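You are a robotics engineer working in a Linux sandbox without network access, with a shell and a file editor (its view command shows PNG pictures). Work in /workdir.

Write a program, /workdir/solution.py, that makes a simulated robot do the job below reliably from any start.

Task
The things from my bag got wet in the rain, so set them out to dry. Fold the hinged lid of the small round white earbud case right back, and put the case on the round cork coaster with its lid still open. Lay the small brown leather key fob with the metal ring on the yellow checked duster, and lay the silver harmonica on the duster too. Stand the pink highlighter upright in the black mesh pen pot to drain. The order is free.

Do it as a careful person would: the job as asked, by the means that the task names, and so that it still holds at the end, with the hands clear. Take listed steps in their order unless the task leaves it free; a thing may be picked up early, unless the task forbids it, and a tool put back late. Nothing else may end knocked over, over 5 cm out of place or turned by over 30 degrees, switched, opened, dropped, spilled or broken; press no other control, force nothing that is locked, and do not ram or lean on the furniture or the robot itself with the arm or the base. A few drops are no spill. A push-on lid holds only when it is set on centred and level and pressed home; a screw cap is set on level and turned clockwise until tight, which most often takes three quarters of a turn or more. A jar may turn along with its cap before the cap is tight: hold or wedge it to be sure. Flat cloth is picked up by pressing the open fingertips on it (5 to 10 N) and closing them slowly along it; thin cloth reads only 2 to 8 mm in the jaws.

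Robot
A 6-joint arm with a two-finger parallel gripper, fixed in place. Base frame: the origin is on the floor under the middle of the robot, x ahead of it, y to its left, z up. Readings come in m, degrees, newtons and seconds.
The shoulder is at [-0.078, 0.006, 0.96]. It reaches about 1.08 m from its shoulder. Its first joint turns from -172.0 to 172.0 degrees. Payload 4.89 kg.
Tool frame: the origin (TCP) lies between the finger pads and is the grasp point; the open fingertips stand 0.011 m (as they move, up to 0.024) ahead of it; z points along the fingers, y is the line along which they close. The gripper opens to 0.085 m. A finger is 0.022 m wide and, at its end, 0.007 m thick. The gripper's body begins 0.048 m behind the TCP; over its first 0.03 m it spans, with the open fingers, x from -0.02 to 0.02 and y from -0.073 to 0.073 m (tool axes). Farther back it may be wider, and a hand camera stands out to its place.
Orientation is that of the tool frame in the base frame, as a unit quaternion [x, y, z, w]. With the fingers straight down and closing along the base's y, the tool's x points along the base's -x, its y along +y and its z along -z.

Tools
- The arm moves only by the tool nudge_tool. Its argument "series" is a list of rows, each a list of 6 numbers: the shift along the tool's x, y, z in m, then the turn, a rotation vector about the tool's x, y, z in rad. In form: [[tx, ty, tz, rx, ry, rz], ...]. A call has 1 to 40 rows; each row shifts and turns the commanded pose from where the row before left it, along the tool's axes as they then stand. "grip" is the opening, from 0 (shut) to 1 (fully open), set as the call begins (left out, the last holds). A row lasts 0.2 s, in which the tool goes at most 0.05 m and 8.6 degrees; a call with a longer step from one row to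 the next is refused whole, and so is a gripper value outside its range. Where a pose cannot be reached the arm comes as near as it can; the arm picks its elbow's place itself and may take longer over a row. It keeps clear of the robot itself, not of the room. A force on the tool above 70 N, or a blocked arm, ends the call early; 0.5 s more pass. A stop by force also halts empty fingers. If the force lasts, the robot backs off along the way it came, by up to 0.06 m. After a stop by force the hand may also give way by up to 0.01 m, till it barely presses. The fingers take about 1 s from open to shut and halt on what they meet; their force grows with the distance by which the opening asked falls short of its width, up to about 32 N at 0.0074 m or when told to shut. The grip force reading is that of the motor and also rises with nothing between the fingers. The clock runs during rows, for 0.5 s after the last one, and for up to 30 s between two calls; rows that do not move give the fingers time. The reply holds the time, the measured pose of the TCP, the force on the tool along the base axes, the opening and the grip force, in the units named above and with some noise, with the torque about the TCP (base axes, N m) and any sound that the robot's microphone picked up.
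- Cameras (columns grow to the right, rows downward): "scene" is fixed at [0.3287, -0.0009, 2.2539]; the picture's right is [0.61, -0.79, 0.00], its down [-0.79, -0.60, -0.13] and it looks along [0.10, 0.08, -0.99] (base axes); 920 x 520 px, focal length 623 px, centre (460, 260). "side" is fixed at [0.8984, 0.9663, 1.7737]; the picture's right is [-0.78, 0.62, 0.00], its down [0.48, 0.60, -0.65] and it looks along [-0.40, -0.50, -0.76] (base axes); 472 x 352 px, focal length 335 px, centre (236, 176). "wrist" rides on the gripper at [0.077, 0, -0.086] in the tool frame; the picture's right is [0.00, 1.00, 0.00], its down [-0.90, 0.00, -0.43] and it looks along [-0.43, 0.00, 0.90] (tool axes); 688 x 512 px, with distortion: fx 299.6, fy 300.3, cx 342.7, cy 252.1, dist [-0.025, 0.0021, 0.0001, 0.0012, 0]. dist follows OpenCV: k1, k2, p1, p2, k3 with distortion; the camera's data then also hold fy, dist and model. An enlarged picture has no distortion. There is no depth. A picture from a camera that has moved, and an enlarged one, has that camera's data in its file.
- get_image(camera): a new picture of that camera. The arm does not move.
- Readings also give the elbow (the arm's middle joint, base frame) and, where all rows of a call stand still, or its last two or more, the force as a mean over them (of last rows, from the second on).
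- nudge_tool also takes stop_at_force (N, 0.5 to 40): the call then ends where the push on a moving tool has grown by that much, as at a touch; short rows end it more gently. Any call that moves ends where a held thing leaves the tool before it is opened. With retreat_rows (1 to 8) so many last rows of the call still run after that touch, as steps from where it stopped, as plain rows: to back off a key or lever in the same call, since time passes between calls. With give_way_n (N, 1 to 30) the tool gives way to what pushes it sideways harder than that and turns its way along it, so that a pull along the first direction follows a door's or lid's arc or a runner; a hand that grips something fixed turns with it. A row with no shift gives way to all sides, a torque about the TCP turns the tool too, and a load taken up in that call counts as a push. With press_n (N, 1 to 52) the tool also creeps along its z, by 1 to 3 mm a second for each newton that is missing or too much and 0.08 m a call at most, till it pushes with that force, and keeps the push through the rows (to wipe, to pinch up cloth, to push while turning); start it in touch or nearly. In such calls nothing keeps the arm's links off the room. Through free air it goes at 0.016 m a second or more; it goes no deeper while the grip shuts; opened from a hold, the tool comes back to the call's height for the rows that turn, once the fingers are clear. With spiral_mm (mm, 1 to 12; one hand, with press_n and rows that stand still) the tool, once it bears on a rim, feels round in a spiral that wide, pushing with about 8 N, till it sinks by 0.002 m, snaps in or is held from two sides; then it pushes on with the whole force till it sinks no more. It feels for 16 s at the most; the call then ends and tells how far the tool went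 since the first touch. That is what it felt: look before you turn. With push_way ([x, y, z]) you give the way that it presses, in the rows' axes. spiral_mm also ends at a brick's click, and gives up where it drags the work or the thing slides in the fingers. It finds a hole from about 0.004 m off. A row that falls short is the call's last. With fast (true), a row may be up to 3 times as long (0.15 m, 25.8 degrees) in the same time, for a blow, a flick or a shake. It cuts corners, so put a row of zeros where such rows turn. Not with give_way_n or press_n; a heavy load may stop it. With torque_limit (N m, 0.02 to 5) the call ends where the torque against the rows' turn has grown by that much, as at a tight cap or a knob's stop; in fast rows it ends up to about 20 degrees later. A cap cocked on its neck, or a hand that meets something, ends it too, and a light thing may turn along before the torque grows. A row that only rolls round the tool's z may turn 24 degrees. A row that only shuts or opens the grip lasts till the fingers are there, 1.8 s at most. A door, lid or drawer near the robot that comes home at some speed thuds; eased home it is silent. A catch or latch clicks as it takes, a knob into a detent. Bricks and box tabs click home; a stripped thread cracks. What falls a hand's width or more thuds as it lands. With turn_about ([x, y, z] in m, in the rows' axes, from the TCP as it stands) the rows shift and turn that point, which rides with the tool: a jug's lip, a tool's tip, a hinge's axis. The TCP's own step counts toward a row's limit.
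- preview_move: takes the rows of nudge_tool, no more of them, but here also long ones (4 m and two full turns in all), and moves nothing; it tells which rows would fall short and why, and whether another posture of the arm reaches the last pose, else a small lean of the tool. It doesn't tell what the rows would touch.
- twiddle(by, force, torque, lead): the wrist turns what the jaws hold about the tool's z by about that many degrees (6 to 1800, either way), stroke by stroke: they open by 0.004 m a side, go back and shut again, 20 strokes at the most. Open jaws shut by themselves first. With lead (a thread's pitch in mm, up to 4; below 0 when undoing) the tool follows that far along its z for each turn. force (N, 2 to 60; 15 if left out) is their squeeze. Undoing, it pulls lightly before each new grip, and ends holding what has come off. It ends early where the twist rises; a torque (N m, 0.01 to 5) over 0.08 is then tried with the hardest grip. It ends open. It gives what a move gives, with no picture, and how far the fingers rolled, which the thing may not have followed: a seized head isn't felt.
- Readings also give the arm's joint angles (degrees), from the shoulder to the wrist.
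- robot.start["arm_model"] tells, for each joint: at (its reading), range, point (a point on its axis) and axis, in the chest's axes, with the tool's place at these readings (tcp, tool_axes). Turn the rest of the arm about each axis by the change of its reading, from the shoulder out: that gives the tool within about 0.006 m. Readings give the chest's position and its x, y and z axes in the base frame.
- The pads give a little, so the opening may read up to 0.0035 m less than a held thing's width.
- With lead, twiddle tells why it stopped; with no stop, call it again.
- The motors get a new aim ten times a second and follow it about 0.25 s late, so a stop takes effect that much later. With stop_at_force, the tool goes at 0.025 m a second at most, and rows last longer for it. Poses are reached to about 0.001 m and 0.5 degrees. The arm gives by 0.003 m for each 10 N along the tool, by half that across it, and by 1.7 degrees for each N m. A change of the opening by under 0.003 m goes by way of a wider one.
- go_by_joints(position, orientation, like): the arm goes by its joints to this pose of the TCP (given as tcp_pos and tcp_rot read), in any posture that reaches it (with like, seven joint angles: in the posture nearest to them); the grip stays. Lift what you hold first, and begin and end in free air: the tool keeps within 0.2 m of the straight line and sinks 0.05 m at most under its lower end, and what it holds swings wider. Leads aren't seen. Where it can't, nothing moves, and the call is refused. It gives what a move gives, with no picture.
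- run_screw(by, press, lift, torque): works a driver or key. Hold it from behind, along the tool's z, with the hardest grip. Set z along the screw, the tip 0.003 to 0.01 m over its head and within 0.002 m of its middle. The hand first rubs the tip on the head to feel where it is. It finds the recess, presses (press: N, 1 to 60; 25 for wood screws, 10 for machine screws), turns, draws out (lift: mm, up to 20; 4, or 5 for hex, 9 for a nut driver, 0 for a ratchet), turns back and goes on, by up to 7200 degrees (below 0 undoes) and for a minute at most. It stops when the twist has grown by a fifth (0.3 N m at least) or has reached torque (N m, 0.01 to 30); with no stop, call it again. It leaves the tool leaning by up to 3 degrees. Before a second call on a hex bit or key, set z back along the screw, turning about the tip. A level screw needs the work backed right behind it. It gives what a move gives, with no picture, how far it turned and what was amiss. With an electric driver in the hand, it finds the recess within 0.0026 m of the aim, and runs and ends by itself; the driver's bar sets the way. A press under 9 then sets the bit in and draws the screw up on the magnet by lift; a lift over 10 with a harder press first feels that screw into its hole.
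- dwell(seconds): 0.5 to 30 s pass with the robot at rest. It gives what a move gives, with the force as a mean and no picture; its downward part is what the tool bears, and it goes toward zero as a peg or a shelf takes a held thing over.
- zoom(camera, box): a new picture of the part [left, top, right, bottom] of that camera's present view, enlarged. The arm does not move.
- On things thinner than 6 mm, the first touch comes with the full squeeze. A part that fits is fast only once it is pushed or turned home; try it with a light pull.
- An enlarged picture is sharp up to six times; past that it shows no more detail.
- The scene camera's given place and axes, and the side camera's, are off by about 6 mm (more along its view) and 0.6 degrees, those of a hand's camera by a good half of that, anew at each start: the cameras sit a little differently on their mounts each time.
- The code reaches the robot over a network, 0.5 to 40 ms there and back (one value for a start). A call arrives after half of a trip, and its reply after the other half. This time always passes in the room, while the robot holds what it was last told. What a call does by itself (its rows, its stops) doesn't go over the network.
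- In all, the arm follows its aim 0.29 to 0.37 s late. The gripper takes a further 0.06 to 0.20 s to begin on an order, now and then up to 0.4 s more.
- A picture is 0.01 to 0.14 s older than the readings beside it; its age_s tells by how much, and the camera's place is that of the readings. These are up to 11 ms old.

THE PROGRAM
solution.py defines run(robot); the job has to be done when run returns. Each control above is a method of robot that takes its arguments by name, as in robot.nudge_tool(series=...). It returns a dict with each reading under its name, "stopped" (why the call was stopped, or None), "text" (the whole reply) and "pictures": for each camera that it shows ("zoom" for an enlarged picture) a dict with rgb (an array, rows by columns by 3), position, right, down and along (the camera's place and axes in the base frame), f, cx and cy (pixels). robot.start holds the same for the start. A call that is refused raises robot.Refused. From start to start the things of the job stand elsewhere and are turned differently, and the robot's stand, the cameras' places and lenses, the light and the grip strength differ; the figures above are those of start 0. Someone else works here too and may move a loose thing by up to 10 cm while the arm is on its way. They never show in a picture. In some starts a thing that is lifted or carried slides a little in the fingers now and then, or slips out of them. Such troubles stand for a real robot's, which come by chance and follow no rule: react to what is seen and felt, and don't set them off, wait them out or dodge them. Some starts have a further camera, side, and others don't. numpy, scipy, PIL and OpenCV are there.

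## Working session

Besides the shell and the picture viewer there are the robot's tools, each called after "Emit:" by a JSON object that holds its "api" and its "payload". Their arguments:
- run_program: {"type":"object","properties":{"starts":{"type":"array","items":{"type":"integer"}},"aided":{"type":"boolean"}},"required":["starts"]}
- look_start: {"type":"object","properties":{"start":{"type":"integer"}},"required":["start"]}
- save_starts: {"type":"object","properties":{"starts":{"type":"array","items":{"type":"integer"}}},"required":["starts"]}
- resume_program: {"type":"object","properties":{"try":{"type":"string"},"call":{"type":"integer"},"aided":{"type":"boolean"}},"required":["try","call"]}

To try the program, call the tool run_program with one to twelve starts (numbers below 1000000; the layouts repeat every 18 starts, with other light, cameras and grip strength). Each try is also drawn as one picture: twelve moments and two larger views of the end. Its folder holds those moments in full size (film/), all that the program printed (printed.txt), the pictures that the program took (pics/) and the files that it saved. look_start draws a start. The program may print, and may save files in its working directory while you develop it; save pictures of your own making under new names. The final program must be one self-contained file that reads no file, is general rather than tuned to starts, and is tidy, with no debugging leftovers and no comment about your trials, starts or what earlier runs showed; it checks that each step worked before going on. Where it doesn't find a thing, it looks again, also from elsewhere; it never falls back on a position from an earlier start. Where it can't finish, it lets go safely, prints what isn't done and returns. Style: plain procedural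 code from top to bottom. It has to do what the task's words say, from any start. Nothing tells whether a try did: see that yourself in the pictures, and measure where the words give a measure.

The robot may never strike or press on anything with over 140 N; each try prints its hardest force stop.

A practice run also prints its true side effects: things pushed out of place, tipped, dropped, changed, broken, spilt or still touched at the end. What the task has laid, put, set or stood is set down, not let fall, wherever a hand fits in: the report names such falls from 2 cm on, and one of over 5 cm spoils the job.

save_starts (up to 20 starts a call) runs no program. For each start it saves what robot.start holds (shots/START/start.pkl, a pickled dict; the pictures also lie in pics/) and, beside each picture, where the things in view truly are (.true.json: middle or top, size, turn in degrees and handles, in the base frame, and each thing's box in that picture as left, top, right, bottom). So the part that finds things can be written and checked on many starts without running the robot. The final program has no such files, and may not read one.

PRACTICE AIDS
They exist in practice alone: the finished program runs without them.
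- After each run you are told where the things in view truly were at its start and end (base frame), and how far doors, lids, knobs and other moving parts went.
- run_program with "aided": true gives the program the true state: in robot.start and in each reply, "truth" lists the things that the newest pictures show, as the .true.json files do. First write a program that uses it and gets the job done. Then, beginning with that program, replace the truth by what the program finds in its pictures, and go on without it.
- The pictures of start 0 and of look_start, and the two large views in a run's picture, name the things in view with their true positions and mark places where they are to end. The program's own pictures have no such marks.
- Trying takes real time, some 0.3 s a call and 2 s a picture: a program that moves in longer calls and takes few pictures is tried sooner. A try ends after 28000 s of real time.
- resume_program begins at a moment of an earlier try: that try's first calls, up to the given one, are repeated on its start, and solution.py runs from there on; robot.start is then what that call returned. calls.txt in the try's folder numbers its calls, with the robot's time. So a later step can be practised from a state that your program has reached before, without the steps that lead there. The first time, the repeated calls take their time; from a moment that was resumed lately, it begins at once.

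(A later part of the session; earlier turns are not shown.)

```bash
cd /workdir/dev; wc -l p*.py; cat build.sh; cat p0_head.py p1_shapes.py p2_pics.py
```

```text
   78 p0_head.py
  145 p1_shapes.py
  104 p2_pics.py
  102 p3_fit.py
  175 p4_map.py
  162 p5_move.py
  204 p6_look.py
  361 p7_jobs.py
   60 p9_dev.py
   35 prof.py
 1426 total
#!/bin/bash
# build.sh [final]
cd /workdir/dev
if [ "$1" = final ]; then cat p[0-8]_*.py | grep -v '#DEV$' > ../solution.py; else cat p[0-9]_*.py > ../solution.py; fi
python3 -m py_compile ../solution.py; rm -rf ../__pycache__; wc -l ../solution.py
"""Set the wet things out to dry.

The hand camera surveys the desk, calibrates itself and builds a height map.
Each thing is found by its colour and outline and measured by fitting an edge
model to enlarged pictures.  Grasps, paths and set-downs are chosen for reach
and clearance.  Every step is checked, and repeated where it did not work.

Lengths are in metres and angles in degrees; a pose is a 4 x 4 matrix.
"""
import functools
import itertools
from types import SimpleNamespace

import cv2
import numpy as np
from scipy import fft, ndimage
from scipy.optimize import least_squares
from scipy.spatial import ConvexHull, cKDTree
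from scipy.spatial.transform import Rotation

CASE, FOB, HARMONICA, PEN = "earbud case", "key fob", "harmonica", "highlighter"
COASTER, DUSTER, POT = "coaster", "duster", "pen pot"
X, Y, Z = np.eye(3)

world = SimpleNamespace()


# ---------------------------------------------------------------- geometry

def shift(offset):
    pose = np.eye(4)
    pose[:3, 3] = offset
    return pose


def turn(axis, angle, about=(0, 0, 0)):
    """The pose that turns by `angle` round `axis` through the point `about`."""
    pose = np.eye(4)
    pose[:3, :3] = cv2.Rodrigues(np.radians(angle) * np.asarray(axis, float))[0]
    pose[:3, 3] = about - pose[:3, :3] @ about
    return pose


def moved(pose, points):
    return points @ pose[:3, :3].T + pose[:3, 3]


def placed_at(pose, point):
    return shift(point - pose[:3, 3]) @ pose


def unit(vectors):
    return vectors / (np.linalg.norm(vectors, axis=-1, keepdims=True) + 1e-12)


def heading(vector):
    return np.degrees(np.arctan2(vector[1], vector[0]))


def lean(vector):
    """The angle between a unit vector and straight up."""
    return np.degrees(np.arccos(np.clip(vector[2], -1, 1)))


def wrapped(angle):
    return (angle + 180) % 360 - 180


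def twist(a, b):
    """The rotation vector (rad) from pose a to pose b, in the axes of a."""
    return Rotation.from_matrix(a[:3, :3].T @ b[:3, :3]).as_rotvec()


def gap(a, b):
    """The distance and the angle between two poses."""
    return np.linalg.norm(a[:3, 3] - b[:3, 3]), np.degrees(np.linalg.norm(twist(a, b)))


# ---------------------------------------------------------------- the shapes of the things

def ring(radius, z, count=36):
    angles = np.linspace(0, 2 * np.pi, count + 1)
    return np.c_[radius * np.cos(angles), radius * np.sin(angles), np.full(count + 1, z)]


def lathe(*profile):
    return np.vstack([ring(radius, z, 24)[:-1] for radius, z in profile])


def corners(x, y, z):
    return np.array(list(itertools.product((-x, x), (-y, y), (-z, z))))


def spaced(line, step):
    """Evenly spaced points of a polyline, each with its direction."""
    run = np.r_[0, np.cumsum(np.linalg.norm(np.diff(line, axis=0), axis=1))]
    at = np.arange(step / 2, run[-1], step)
    index = np.searchsorted(run, at) - 1
    way = unit(line[index + 1] - line[index])
    return np.c_[line[index] + way * (at - run[index])[:, None], way]


def part(solids, lines, pose=np.eye(4)):
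    """A rigid part, given in mm: convex solids, and lines that show on them."""
    solids = [moved(pose, solid / 1000) for solid in solids]
    faces = [np.unique(ConvexHull(solid).equations.round(6), axis=0) for solid in solids]
    marks = [spaced(moved(pose, np.array(line) / 1000), 0.002) for line in lines]
    return SimpleNamespace(solids=solids, faces=faces, marks=np.vstack(marks + [np.zeros((0, 6))]))


def leather():
    """The fob's tag: a slab with two tight and two wide corners."""
    return np.vstack([lathe((radius, -2.5), (radius, 2.5)) + (x, side * (13.3 - radius), 0)
                      for radius, x in ((7, -15.7), (11.5, 11.2)) for side in (-1, 1)])


# The case has its origin under its foot, x to the front, and the lid as a second part.
HINGE = np.array([-0.019, 0, 0.027])
LID_OPEN = 105
SHAPES = {
    CASE: [part([lathe((9, 0), (14, 4.5), (17.3, 10), (19, 16), (19, 27))],
                [ring(19, 27), ring(16, 27)]),
           part([lathe((19, 27), (18.5, 32), (17.3, 35.8)), lathe((15.2, 35.8), (13.7, 40.5)),
                 lathe((10, 40.5), (8.3, 44.4))],
                [ring(19, 27), ring(17.3, 35.8), ring(15.1, 36.3), ring(13.7, 40.5),
                 ring(9.9, 41), ring(8.3, 44.4)])],
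    FOB: [part([leather()],
               [ring(1, 3) * (19.1, 10.4, 1), ring(8.3, 0) + (4.8, -27.3, 0),
                ring(10.3, 0) + (4.8, -27.3, 0),
                [(-0.7, -13, 2), (-0.7, -19, 2), (10.3, -19, 2), (10.3, -13, 2)]])],
    HARMONICA: [part([np.vstack([corners(51, 12.8, 3.5), corners(45, 12.8, 7.5), corners(44, 9, 10.3)])], [])],
    PEN: [part([lathe((7.5, -61), (8, -52), (8.4, 21), (8.4, 57), (6.8, 61))],
               [ring(8.2, -52), ring(8.4, 19), ring(8.4, 21.5)], turn(Y, 90))],
    COASTER: [part([lathe((50, 0), (50, 6))], [])],
    POT: [part([], [ring(40.4, 96.5), ring(37, 96.5), ring(38.5, 4)])],
}


def parts_of(name, lid):
    """The parts of a thing, each with its pose in the thing's own frame."""
    return list(zip(SHAPES[name], (np.eye(4), turn(-Y, lid, HINGE))))


def body_points(name, lid=0):
    return np.vstack([moved(pose, np.vstack(piece.solids + [piece.marks[:, :3]]))
                      for piece, pose in parts_of(name, lid)])


def visible_edges(name, pose, lid, eye):
    """The edge points that an eye sees, their directions and the number of their part."""
    pieces = [(piece, pose @ local) for piece, local in parts_of(name, lid)]
    rows = []
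    for number, (piece, place) in enumerate(pieces):
        own_eye = moved(np.linalg.inv(place), eye)
        ahead = unit(-own_eye)
        across = unit(np.cross(ahead, (0.53, 0.84, 0.11)))
        axes = np.c_[across, np.cross(ahead, across), ahead]
        edges = [piece.marks]
        for solid in piece.solids:
            seen = (solid - own_eye) @ axes
            outline = cv2.convexHull(np.float32(seen[:, :2] / seen[:, 2:]), returnPoints=False).ravel()
            edges.append(spaced(solid[np.r_[outline, outline[0]]], 0.002))
        edges = np.vstack(edges)
        rows.append(np.c_[moved(place, edges[:, :3]), edges[:, 3:] @ place[:3, :3].T,
                          np.full(len(edges), number)])
    rows = np.vstack(rows)
    for piece, place in pieces:
        back = np.linalg.inv(place)
        for faces in piece.faces:
            near = moved(back, rows[:, :3]) @ faces[:, :3].T + faces[:, 3] + 0.0004
            slope = moved(back, eye) @ faces[:, :3].T + faces[:, 3] - near
            crossing = -near / (slope + 1e-12)
            enters = np.where(slope < 0, crossing, 0).max(1)
            leaves = np.where(slope >= 0, crossing, 1).min(1)
            rows = rows[enters >= leaves]
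    return rows[:, :3], rows[:, 3:6], rows[:, 6]


# ---------------------------------------------------------------- the shape of the hand

FULL_OPENING = 0.085
CAMERA = np.array([0.077, 0, -0.086])
POINTING_DOWN = turn(X, 180)


def fingertip(opening):
    """How far the fingertips stand ahead of the TCP; they swing forward as they close."""
    return np.sqrt(0.0575 ** 2 - (opening / 2 - 0.0055) ** 2) - 0.033


def block(front, back):
    """The corners of a block between two sections, each (x from, x to, y from, y to, z)."""
    return np.array([(x, y, face[4]) for face in (front, back) for x in face[:2] for y in face[2:4]])


def finger_blocks(opening):
    tip, half = fingertip(opening), opening / 2
    sections = [(-0.011, 0.011, half, half + 0.0075, tip),
                (-0.011, 0.011, half, half + 0.014, tip - 0.034),
                (-0.02, 0.02, half + 0.001, half + 0.031, tip - 0.05),
                (-0.02, 0.02, 0.008, 0.073, -0.072)]
    finger = [block(front, back) for front, back in zip(sections, sections[1:])]
    return finger + [piece * (1, -1, 1) for piece in finger]


def skin(piece, step):
    """Points on the surface of a block."""
    piece = piece.reshape(2, 2, 2, 3)
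    counts = [int(np.abs(np.diff(piece, axis=axis)).max() / step) + 2 for axis in range(3)]
    at = np.array(list(itertools.product(*[np.linspace(0, 1, count) for count in counts])))
    at = at[((at == 0) | (at == 1)).any(1)]
    share = np.stack([1 - at, at], -1)
    return np.einsum("ni,nj,nk,ijkd->nd", share[:, 0], share[:, 1], share[:, 2], piece)


@functools.cache
def hand_points(opening):
    palm = block((-0.038, 0.038, -0.045, 0.045, -0.068), (-0.043, 0.043, -0.045, 0.045, -0.2))
    camera = block((0.04, 0.103, -0.025, 0.025, -0.073), (0.04, 0.113, -0.025, 0.025, -0.125))
    return np.vstack([skin(piece, 0.008) for piece in finger_blocks(opening)]
                     + [skin(palm, 0.014), skin(camera, 0.012)])


# ---------------------------------------------------------------- pictures

def as_view(picture, fixed=False):
    """A picture with its camera; pixel centres lie on whole numbers."""
    lens = np.array([[picture["f"], 0, picture["cx"] - 0.5],
                     [0, picture.get("fy", picture["f"]), picture["cy"] - 0.5], [0, 0, 1]])
    return SimpleNamespace(
        rgb=np.ascontiguousarray(picture["rgb"], np.uint8), lens=lens, fixed=fixed,
        dist=np.array(picture.get("dist", np.zeros(5)), float), eye=np.array(picture["position"], float),
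        axes=np.c_[picture["right"], picture["down"], picture["along"]],
        clear=np.ones(picture["rgb"].shape[:2], np.uint8))


def remount(view, mount):
    """Correct a view for the way the camera really sits on the hand."""
    view.eye = view.eye + view.axes @ mount[:3]
    view.axes = view.axes @ cv2.Rodrigues(mount[3:])[0]


def pixels(view, points):
    seen = (points - view.eye) @ view.axes
    depth = np.maximum(seen[..., 2], 1e-3)
    x, y = np.clip(seen[..., 0] / depth, -3, 3), np.clip(seen[..., 1] / depth, -3, 3)
    k1, k2, p1, p2, k3 = view.dist
    r2 = x * x + y * y
    gain = 1 + r2 * (k1 + r2 * (k2 + r2 * k3))
    x, y = (x * gain + 2 * p1 * x * y + p2 * (r2 + 2 * x * x),
            y * gain + 2 * p2 * x * y + p1 * (r2 + 2 * y * y))
    return np.float32(np.stack([x, y], -1) * view.lens.diagonal()[:2] + view.lens[:2, 2])


def rays(view, spots):
    """The directions, in the camera's axes, in which pixels look."""
    flat = cv2.undistortPoints(np.float64(spots).reshape(-1, 1, 2), view.lens, view.dist).reshape(-1, 2)
    return unit(np.c_[flat, np.ones(len(flat))])


def sample(view, grid):
    """The colours that a view shows at a grid of points, and where it does show them."""
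    spots = pixels(view, grid)
    return (cv2.remap(view.rgb, spots, None, cv2.INTER_LINEAR, borderMode=cv2.BORDER_REPLICATE),
            cv2.remap(view.clear, spots, None, cv2.INTER_NEAREST) > 0)


def level_grid(centre, count, step):
    run = (np.arange(count) - count // 2) * step
    return centre + run[None, :, None] * X + run[:, None, None] * Y


def edge_field(rgb, blur, soft):
    """Edges as complex numbers: strength from 0 to 1, at twice the gradient's angle."""
    smooth = cv2.GaussianBlur(np.log(np.float32(rgb) + 40), (0, 0), blur)
    slope = (cv2.Sobel(smooth, -1, 1, 0) + 1j * cv2.Sobel(smooth, -1, 0, 1)) / 8
    field = (slope ** 2).mean(2)
    size = np.sqrt(np.abs(field))
    return np.complex64(field / ((size + 1e-6) * np.hypot(cv2.dilate(size, np.ones((3, 3))), soft)))


def blurred(field, sigma):
    return cv2.GaussianBlur(field.real, (0, 0), sigma) + 1j * cv2.GaussianBlur(field.imag, (0, 0), sigma)


def blank_out(view, points):
    """Mark what a convex body hides in a view as not seen."""
    spots = pixels(view, points)
    cv2.fillConvexPoly(view.clear, cv2.convexHull(np.int32(spots)), 0)


def shades(rgb):
    """The logarithms of red over green, of green over blue, and of green."""
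    red, green, blue = np.moveaxis(np.log(np.float32(rgb) + 8), -1, 0)
    return np.stack([red - green, green - blue, green], -1)


def wood_shade(views):
    """The shade of the bare desk, against which all colours are judged."""
    rgb = np.vstack([view.rgb[::4, ::4].reshape(-1, 3) for view in views])
    light = rgb[(rgb[:, 1] >= np.percentile(rgb[:, 1], 75)) & (rgb[:, 0] < 252)]
    return np.median(shades(light if len(light) else rgb), 0)


def looks(level, top, tint, spread, lightness):
    return SimpleNamespace(level=level, top=top, tint=tint, spread=spread, lightness=lightness)


# The height at which a thing's outline lies, its full height, and its shades less those of the desk.
LOOKS = {
    CASE: looks(0.04, 0.066, (-0.13, -0.21), (0.09, 0.09), (-0.7, 2)),
    FOB: looks(0.005, 0.008, (0.05, -0.04), (0.08, 0.1), (-1.6, -0.2)),
    HARMONICA: looks(0.012, 0.028, (-0.04, -0.08), (0.13, 0.17), (-2, 2)),
    PEN: looks(0.008, 0.017, (0.26, -0.25), (0.14, 0.11), (-1.2, 2)),
    COASTER: looks(0.006, 0.006, (0.16, 0.22), (0.1, 0.13), (-1, 2)),
    POT: looks(0.096, 0.099, (-0.04, -0.1), (0.1, 0.15), (-3, -0.2)),
    DUSTER: looks(0.002, 0.004, (0.14, 0.66), (0.2, 0.28), (-1, 2)),
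}


def likeness(name, rgb, wood):
    """How well each pixel has a thing's colour, from 0 to 1."""
    look, shade = LOOKS[name], shades(rgb) - wood
    off = (((shade[..., :2] - look.tint) / look.spread) ** 2).sum(-1)
    return (look.lightness[0] < shade[..., 2]) * (shade[..., 2] < look.lightness[1]) / (1 + off ** 2)
```

```bash
cd /workdir/dev; cat p3_fit.py p4_map.py p5_move.py
```

```text
# ---------------------------------------------------------------- measuring a thing

ON_DESK = (1, 1, 0, 0, 0, 1, 1)


@functools.cache
def resting_poses(name):
    """The ways in which a thing may rest on the level z = 0: (pose, lid's angle, doubt)."""
    rolls = {FOB: (0, 180), HARMONICA: (0, 90)}.get(name, (0,))
    lids = (0, 30, 55, 80, LID_OPEN) if name == CASE else (0,)
    yaws = {CASE: range(0, 360, 15), FOB: range(0, 360, 6), HARMONICA: range(0, 180, 3),
            PEN: range(0, 360, 3)}.get(name, (0,))
    ways = []
    for roll, lid in itertools.product(rolls, lids):
        rest = shift(-Z * moved(turn(X, roll), body_points(name, lid))[:, 2].min() * (name != POT)) @ turn(X, roll)
        ways += [(turn(Z, yaw) @ rest, lid, 0.06 * (roll > 0)) for yaw in yaws]
    return ways


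def edge_stencil(name, pose, lid, eye, centre, count, step):
    """The spectrum of a thing's edges as an eye sees them on a level grid round `centre`."""
    points, ways, _ = visible_edges(name, pose, lid, eye)
    both = np.stack([points, points + ways * 1e-4]) - eye
    flat = (eye + both * (centre[2] - eye[2]) / both[..., 2:] - centre)[..., :2] / step
    way = unit(flat[1] - flat[0])
    cell = np.round(flat[0]).astype(int) % count
    stencil = np.zeros((count, count), np.complex64)
    np.add.at(stencil, (cell[:, 1], cell[:, 0]), -(way[:, 0] + 1j * way[:, 1]) ** 2 / len(way))
    return np.conj(fft.fft2(stencil))


def rough_fits(name, views, spot, ways, reach):
    """The best few of the resting poses, each moved to where it matches within `reach` of a spot."""
    count, step = (160, 0.001) if name in (CASE, FOB) else (192, 0.0013)
    centre = spot + Z * LOOKS[name].level
    fine = level_grid(centre - (X + Y) * step / 4, 2 * count, step / 2)
    spectra = []
    for view in views:
        rgb, shown = sample(view, fine)
        field = edge_field(rgb, 1, 0.03) * ndimage.binary_erosion(shown, iterations=3)
        spectra.append(fft.fft2(blurred(field, 2).reshape(count, 2, count, 2).mean((1, 3))))
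    offsets = level_grid(np.zeros(3), count, step)
    within = np.linalg.norm(offsets, axis=2) <= reach
    fits = []
    for rest, lid, doubt in ways:
        pose = shift(spot) @ rest
        match = fft.ifft2(sum(spectrum * edge_stencil(name, pose, lid, view.eye, centre, count, step)
                              for view, spectrum in zip(views, spectra))).real[within]
        fits.append((match.max(), shift(offsets[within][match.argmax()]) @ pose, lid, doubt))
    best = []
    for _, pose, lid, doubt in sorted(fits, key=lambda fit: -fit[0]):
        if len(best) < 6 and all(gap(pose, other)[1] > 20 or lid != its_lid for other, its_lid, _ in best):
            best.append((pose, lid, doubt))
    return best


def edge_profiles(view, points, ways, offsets):
    """How strongly a picture shows each edge at offsets across it, and the way across."""
    if not hasattr(view, "edges"):
        field = edge_field(view.rgb, 1, 0.025)
        view.edges = np.dstack([field.real, field.imag])
    across = unit(np.cross(ways, points - view.eye))
    way = unit(pixels(view, points + ways * 1e-3) - pixels(view, points))
    wanted = -(way[:, 0] + 1j * way[:, 1]) ** 2
    spots = pixels(view, points[:, None] + across[:, None] * offsets[:, None])
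    field = cv2.remap(view.edges, spots, None, cv2.INTER_LINEAR)
    field = field[..., 0] + 1j * field[..., 1]
    agreement = np.maximum((field * np.conj(wanted)[:, None]).real, 0) / (np.abs(field) + 1e-6)
    shown = cv2.remap(view.clear, spots, None, cv2.INTER_NEAREST).all(1)
    return np.abs(field) * agreement ** 3, across, shown


def refined(name, views, pose, lid, free, widths=(2, 1.5, 1, 0.7, 0.5, 0.4, 0.4)):
    """Pull a thing's edge model on to the pictures' edges, ever more narrowly (widths in mm).

    `free` marks what may change: x, y, z, the turns about them, and the lid.
    """
    arm = 0.03
    for width in np.array(widths) / 1000:
        offsets = np.linspace(-3, 3, 31) * width
        profiles, levers = [], []
        for view in views:
            points, ways, on_lid = visible_edges(name, pose, lid, view.eye)
            profile, across, shown = edge_profiles(view, points, ways, offsets)
            swing = np.cross(points - moved(pose, HINGE), across) @ -pose[:3, 1] * on_lid
            profiles.append(profile[shown])
            levers.append(np.c_[across, np.cross(points - pose[:3, 3], across) / arm, swing / arm][shown])
        profiles, levers = np.vstack(profiles), np.vstack(levers) * free
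        if len(levers) < 25:
            return SimpleNamespace(pose=pose, lid=lid, score=0.0)
        change = np.zeros(7)
        for _ in range(8):
            pull = profiles ** 3 * np.exp(-0.5 * ((offsets - (levers @ change)[:, None]) / width) ** 2)
            weight = pull.max(1) / (pull.max(1) + 0.03)
            aim = pull @ offsets / (pull.sum(1) + 1e-9)
            change = np.linalg.solve(levers.T * weight @ levers + 0.05 * np.eye(7), levers.T @ (weight * aim))
        pose = shift(change[:3]) @ turn(change[3:6] / arm, np.degrees(1), pose[:3, 3]) @ pose
        lid = np.clip(lid + np.degrees(change[6] / arm), 0, LID_OPEN + 3)
    score = (profiles * (np.abs(offsets - (levers @ change)[:, None]) < 0.0006)).max(1).mean()
    return SimpleNamespace(pose=pose, lid=lid, score=float(score))


# ---------------------------------------------------------------- spotting a thing

def likely_spots(name, views):
    """The places at which the views show a thing's colour and outline, the likeliest first."""
    count, step = 800, 0.0016
    wood = wood_shade(views) if views[0].fixed else world.wood
    middle = np.mean([view.eye + view.axes[:, 2] * 0.2 for view in views], 0)
    foot = np.r_[middle[:2], world.desk + 0.002]
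    centre = foot + Z * LOOKS[name].level
    grid = level_grid(centre, count, step)
    edges, colour, seen = 0, 0, 0.3
    for view in views:
        rgb, shown = sample(view, grid)
        edges = edges + edge_field(rgb, 0.6, 0.04) * shown
        colour = colour + likeness(name, rgb, wood) * shown
        seen = seen + shown
    radius = {DUSTER: 0.05, COASTER: 0.02, POT: 0.02}.get(name, 0.006)
    score = cv2.GaussianBlur(colour / seen, (0, 0), radius / step)
    if name != DUSTER:
        spectrum = fft.fft2(blurred(np.complex64(edges / seen), 0.7))
        ways = [(rest, lid) for rest, lid, _ in resting_poses(name)[::2]]
        match = 0
        for rest, lid in ways:
            stencil = edge_stencil(name, shift(foot) @ rest, lid, centre + Z, centre, count, step)
            match = np.maximum(match, fft.ifft2(spectrum * stencil).real)
        score *= match
    standing = ndimage.median_filter(world.heights, 5)[cells(grid)]
    score *= (standing < LOOKS[name].top + 0.02) | (name in (COASTER, DUSTER, POT))
    score *= np.linalg.norm((grid - world.base)[..., :2], axis=2) < FARTHEST
    spots = []
    while len(spots) < 3 and score.max() > (0.3 if name == DUSTER else 0.04):
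        spot = grid[np.unravel_index(score.argmax(), score.shape)]
        log("spot", name, spot, score.max())  #DEV
        spots.append(np.r_[spot[:2], foot[2]])
        score[np.linalg.norm(grid - spot, axis=2) < 0.04 + 2 * radius] = 0
    return spots


# ---------------------------------------------------------------- calibration and the height map

CELL, CELLS, MAP_CORNER = 0.004, 650, -1.3


def camera_mount(views):
    """The hand camera's offset and turn on its mount: those that make matched features' rays meet."""
    sift = cv2.SIFT_create(1200, contrastThreshold=0.02, enable_precise_upscale=True)
    features = []
    for view in views:
        grey = cv2.cvtColor(view.rgb, cv2.COLOR_RGB2GRAY)
        keys, codes = sift.detectAndCompute(grey, cv2.erode(view.clear, np.ones((25, 25))))
        features.append((rays(view, [key.pt for key in keys]), codes))
    pairs, sights = [], []
    for i, j in itertools.combinations(range(len(views)), 2):
        if np.linalg.norm(views[i].eye - views[j].eye) < 0.45:
            for best, second in cv2.BFMatcher().knnMatch(features[i][1], features[j][1], k=2):
                if best.distance < 0.7 * second.distance:
                    pairs.append((i, j))
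                    sights.append((features[i][0][best.queryIdx], features[j][0][best.trainIdx]))
    pairs, sights = np.array(pairs), np.array(sights)
    axes, eyes = np.array([view.axes for view in views]), np.array([view.eye for view in views])
    usual = np.repeat([0.004, 0.006], 3)

    def misses(mount):
        between = np.diff((eyes + axes @ mount[:3])[pairs], axis=1)
        ways = np.einsum("nkij,nkj->nki", (axes @ cv2.Rodrigues(mount[3:])[0])[pairs], sights)
        skew = (between[:, 0] * np.cross(ways[:, 0], ways[:, 1])).sum(1)
        return np.r_[300 * skew / np.linalg.norm(np.cross(between, ways), axis=(1, 2)), mount / usual / 4]

    mount = np.zeros(6)
    for scale in (2, 0.25):
        mount = least_squares(misses, mount, loss="cauchy", f_scale=scale, x_scale=usual).x
    log("mount", mount * 1000, len(pairs), np.median(abs(misses(mount))))  #DEV
    return mount


def stereo_points(a, b):
    """The surface points that two views from the same height both show."""
    base = np.linalg.norm((b.eye - a.eye)[:2])
    along = (b.eye - a.eye) * (1, 1, 0) / base
    height = a.eye[2] - world.desk
    step, span, half = height / 245, 128, 240
    middle = (a.eye + b.eye) / 2 + (a.axes[:, 2] - 0.3 * a.axes[:, 1]) * height
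    grid = (np.r_[middle[:2], world.desk] + np.arange(-half - span, half)[None, :, None] * step * along
            + np.arange(-half, half)[:, None, None] * step * np.cross(Z, along))
    (left, in_left), (right, in_right) = sample(a, grid), sample(b, grid)
    in_left, in_right = [ndimage.binary_erosion(shown, iterations=5) for shown in (in_left, in_right)]
    left, right = np.log(np.float32(left) + 25), np.log(np.float32(right) + 25)
    right += np.median((left - right)[in_left & in_right], 0)
    left, right = [np.uint8(np.clip((picture - 3.2) * 100, 0, 255)) for picture in (left, right)]
    matcher = cv2.StereoSGBM_create(-12, span, 5, P1=400, P2=2400, disp12MaxDiff=1, preFilterCap=31,
                                    uniquenessRatio=12, speckleWindowSize=50, speckleRange=1,
                                    mode=cv2.STEREO_SGBM_MODE_HH)
    parallax = matcher.compute(left, right) / 16
    row, column = np.nonzero((parallax > -11) & in_left)
    parallax = parallax[row, column]
    twin = np.clip(np.round(column - parallax).astype(int), 0, grid.shape[1] - 1)
    alike = in_right[row, twin] & (np.abs(np.int16(left[row, column]) - right[row, twin]).max(1) < 25)
    share = parallax * step / (base + parallax * step)
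    return (grid[row, column] + (a.eye - grid[row, column]) * share[:, None])[alike]


def surface_points(views):
    """The points on which successive stereo pairs of a row of views agree."""
    clouds = [stereo_points(a, b) for a, b in zip(views, views[1:])]
    return np.vstack([cloud[np.isfinite(cKDTree(other).query(cloud, distance_upper_bound=0.0035)[0])]
                      for cloud, other in zip(clouds, clouds[1:])])


def cells(points):
    index = np.clip(np.round((points[..., :2] - MAP_CORNER) / CELL).astype(int), 0, CELLS - 1)
    return index[..., 1], index[..., 0]


def add_to_map(points):
    np.maximum.at(world.heights, cells(points), points[:, 2] - world.desk)
    world.solid[cells(points[points[:, 2] > world.desk - 0.004])] = True


def footprint(points, margin):
    """The cells under a convex body and within a margin of it."""
    covered = np.zeros((CELLS, CELLS), np.uint8)
    cv2.fillConvexPoly(covered, cv2.convexHull(np.int32(np.c_[cells(points)[::-1]])), 1)
    return widened(covered, margin) > 0


def widened(heights, margin):
    size = 2 * round(margin / CELL) + 1
    return cv2.dilate(heights, cv2.getStructuringElement(cv2.MORPH_ELLIPSE, (size, size)))


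def thing_points(name):
    thing = world.things[name]
    return thing.outline if name == DUSTER else moved(thing.pose, body_points(name, thing.lid))


def clear_known_things():
    """Take the things of the job out of the height map: their models stand for them."""
    for name in world.things.keys() - {DUSTER}:
        under = footprint(thing_points(name), 0.012) & (world.heights < LOOKS[name].top + 0.016)
        world.heights[under | footprint(thing_points(name), 0.02 if name == POT else 0.004)] = 0


def obstacles(*ignored):
    """The heights above the desk of all that stands on it, but for the named things."""
    heights = np.where(world.heights > 0.011, world.heights, 0)
    # What is taller than a mug may go on, and spread out, above what the camera saw of it.
    tall = cv2.blur(np.float32(heights > 0.125), (5, 5)) > 0.2
    heights = np.maximum(heights, widened(np.float32(tall), 0.028) * 0.24)
    for name in world.things.keys() - {DUSTER, *ignored}:
        points = thing_points(name)
        heights = np.maximum(heights, footprint(points, 0) * (points[:, 2].max() - world.desk))
    return np.float32(heights)


def surroundings(*ignored):
    """The obstacles, made ready for asking how far something stays from them."""
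    heights = obstacles(*ignored)
    lowest = cv2.erode(heights, np.ones((3, 3)))
    points = [np.zeros((1, 3))]
    for depth in np.arange(0, heights.max(), CELL):
        row, column = np.nonzero((heights > 0) & (heights - depth >= lowest))
        points.append(np.c_[column * CELL + MAP_CORNER, row * CELL + MAP_CORNER,
                            world.desk + heights[row, column] - depth])
    return SimpleNamespace(tops=world.desk + heights, tree=cKDTree(np.vstack(points)),
                           near=world.desk + widened(heights, 0.016),
                           far=world.desk + widened(heights, ARM_RADIUS))


def clearance(room, points):
    """The least distance of points from the obstacles, up to 0.03; negative inside one."""
    tops = room.tops[cells(points)]
    depth = np.where(tops > world.desk + 0.001, tops - points[:, 2], -1).max()
    return -depth if depth > 0 else min(0.03, room.tree.query(points, distance_upper_bound=0.03)[0].min())


# ---------------------------------------------------------------- the arm

ARM_RADIUS = 0.06
FARTHEST = 1.12


def arm_pose(joints):
    """The tool's pose at these joint angles, and each joint's axis and place."""
    model, pose = world.arm, shift(world.chest)
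    axes, places = [], []
    for axis, point, angle in zip(model["axis"], np.array(model["point"]), joints - model["at"]):
        axes.append(pose[:3, :3] @ axis)
        places.append(moved(pose, point))
        pose = pose @ turn(axis, angle, point)
    tool = shift(model["tcp"])
    tool[:3, :3] = np.transpose(model["tool_axes"])
    return pose @ tool, np.array(axes), np.array(places)


def joints_for(pose, spare=1.0, seed=None):
    """The joint angles, elbow up, for a pose; None if they are not `spare` within their limits."""
    bearing = heading(pose[:3, 3] - world.base) - 8
    joints = np.array([bearing, 30, 0, 85, 115, 90, wrapped(bearing + 180 - heading(pose[:3, 0]))]
                      if seed is None else seed, float)
    for _ in range(30):
        reached, axes, places = arm_pose(joints)
        error = np.r_[(pose - reached)[:3, 3], 0.3 * reached[:3, :3] @ twist(reached, pose)]
        if np.linalg.norm(error) < 5e-4:
            joints[6] = wrapped(joints[6]) if seed is None else joints[6]
            room = np.minimum(joints - (-160, -13, -9, 7, -30, 12, -173),
                              (160, 105, 9, 145, 240, 168, 173) - joints)
            return joints if (room > spare * np.array([5, 4, 0, 12, 5, 8, 6])).all() else None
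        slopes = np.c_[np.cross(axes, reached[:3, 3] - places), 0.3 * axes].T
        change = np.degrees(slopes.T @ np.linalg.solve(slopes @ slopes.T + 1e-4 * np.eye(6), error))
        joints += change * min(1, 20 / np.abs(change).max())
    return None


def arm_clearance(room, joints):
    """How far the forearm and the wrist stay above what is under them."""
    pose, _, places = arm_pose(joints)
    chain = np.vstack([places[3:6], moved(pose, -0.242 * Z)])
    points = np.vstack([np.linspace(a, b, 5) for a, b in zip(chain, chain[1:])])
    return (points[:, 2] - room.far[cells(points)]).min() - ARM_RADIUS


def take_readings(reply):
    world.tcp = shift(reply["tcp_pos"])
    world.tcp[:3, :3] = Rotation.from_quat(reply["tcp_rot"]).as_matrix()
    world.joints = np.array(reply["joint angles"])
    world.width = reply["width"]


def between(a, b, share, turn_share=None):
    rotation = turn(twist(a, b), np.degrees(share if turn_share is None else turn_share))
    return shift((b - a)[:3, 3] * share) @ a @ rotation


def rows_through(poses):
    return [np.r_[a[:3, :3].T @ (b - a)[:3, 3], twist(a, b)].tolist() for a, b in zip(poses, poses[1:])]


def follow(robot, path, step=0.04, pause=0, **options):
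    """Move the tool through the poses of a path; tell whether it got to the end."""
    poses = [world.aim]
    for goal in path:
        start = poses[-1]
        distance, angle = gap(start, goal)
        count = int(max(distance / step, angle / 8)) + 1
        poses += [between(start, goal, (k + 1) / count) for k in range(count)]
    poses += poses[-1:] * pause
    for first in range(1, len(poses), 40):
        leg = [world.aim] + poses[first:first + 40]
        reply = robot.nudge_tool(series=rows_through(leg), **options)
        take_readings(reply)
        distance, angle = gap(leg[-1], world.tcp)
        if reply["stopped"] or distance > 0.008 or angle > 3 or "out of reach" in reply["text"]:
            # Rows are relative to the commanded pose, so find out where that was left.
            passed = [between(a, b, share) for a, b in zip(leg, leg[1:]) for share in np.linspace(0, 1, 21)]
            nearest = min(passed, key=lambda pose: np.dot(gap(pose, world.tcp), (1000, 1)))
            on_path = np.dot(gap(nearest, world.tcp), (1000, 1)) < 4
            log("short", reply["stopped"], on_path, distance, angle, reply["wrist_force"], [l for l in reply["text"].split("\n") if "reach" in l or "sound" in l or "heard" in l])  #DEV
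            world.aim, world.steady = (nearest, world.steady) if on_path else (world.tcp, 1)
            return False
        world.aim = leg[-1]
        if gap(leg[0], leg[-1])[0] > 0.02:
            world.steady += 1
            world.aim = between(world.aim, world.tcp, 0.3, 1 / world.steady)
    return True


def set_opening(robot, opening, pause=2):
    take_readings(robot.nudge_tool(series=[[0.0] * 6] * pause, grip=float(min(1, opening / FULL_OPENING))))


def lower_to(robot, pose, force=4):
    """Feel the way to a pose; tell whether something was touched before it."""
    return not follow(robot, [pose], step=0.004, stop_at_force=force)


def routes(room, goal):
    """Paths to a pose that clear the obstacles, the best first.

    A load is taken round things rather than over them, and stays over the desk.
    """
    end = joints_for(goal, 0)
    if end is None:
        return []
    points = hand_points(round(world.width + 0.002, 2))
    load = np.zeros(3)
    if world.held:
        load = world.held.pose[:3, 3]
        points = np.vstack([points, moved(world.held.pose, load_points(world.held))])
    count = int(np.clip(max(gap(world.aim, goal)[0] / 0.02, np.abs(end - world.joints).max() / 7), 4, 36))
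    shares = np.linspace(0, 1, count)
    plain = [arm_pose(world.joints + (end - world.joints) * share)[0] for share in shares]
    plain[0], plain[-1] = world.aim, goal
    aside = unit(np.cross(Z, (goal - world.aim)[:3, 3] + 1e-6 * X))
    bends = itertools.product(np.linspace(-0.16, 0.16, 9), np.linspace(-0.08, 0.08, 5)) if world.held else [(0, 0)]
    desk = ndimage.binary_erosion(ndimage.binary_closing(world.solid, iterations=3), iterations=9)
    found = []
    for (bow, wave), inward in itertools.product(bends, (0, 0.05, -0.05, 0.12)):
        path = np.array(plain)
        path[:, :3, 3] += np.outer(bow * np.sin(np.pi * shares) + wave * np.sin(2 * np.pi * shares), aside)
        path[:, :3, 3] -= unit((path[:, :3, 3] - world.base) * (1, 1, 0)) * inward * np.sin(np.pi * shares)[:, None]
        swept = points @ path[:, :3, :3].transpose(0, 2, 1) + path[:, None, :3, 3]
        needed = path[:, 2, 3] + (room.near[cells(swept)] + 0.02 - swept[..., 2]).max(1)
        needed = ndimage.maximum_filter1d(needed, 3)
        if not world.held:
            needed = np.maximum(needed, path[:, 2, 3])
        path[:, 2, 3] = np.minimum(np.maximum.accumulate(needed), np.maximum.accumulate(needed[::-1])[::-1])
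        track = path[:, :3, :3] @ load + path[:, :3, 3]
        risk = 1
        if world.held:
            risk = (1 + 25 * (track[:, 2] - world.desk) + 12 * ~desk[cells(track)]
                    + 6 * (room.near[cells(track)] > world.desk + 0.012))[1:]
        found.append(((np.linalg.norm(np.diff(track, axis=0), axis=1) * risk).sum(), list(path) + [goal]))
    return [path for _, path in sorted(found, key=lambda route: route[0])]


def can_follow(room, path):
    joints = world.joints
    for pose in path:
        joints = joints_for(pose, 0, joints)
        if joints is None or arm_clearance(room, joints) < 0.004:
            return False
    return True


def travel(robot, goal, pause=1, **options):
    """Bring the tool to a pose in free air."""
    room = surroundings()
    for path in itertools.islice((path for path in routes(room, goal) if can_follow(room, path)), 8):
        preview = robot.preview_move(series=rows_through([world.aim] + path))
        if "short by" not in preview["text"]:
            if not follow(robot, path, 0.03 if world.held else 0.045, pause, **options):
                raise RuntimeError("the arm was stopped on its way")
            return
        log("preview", preview["text"])  #DEV
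    raise RuntimeError("there is no clear way for the arm")
```

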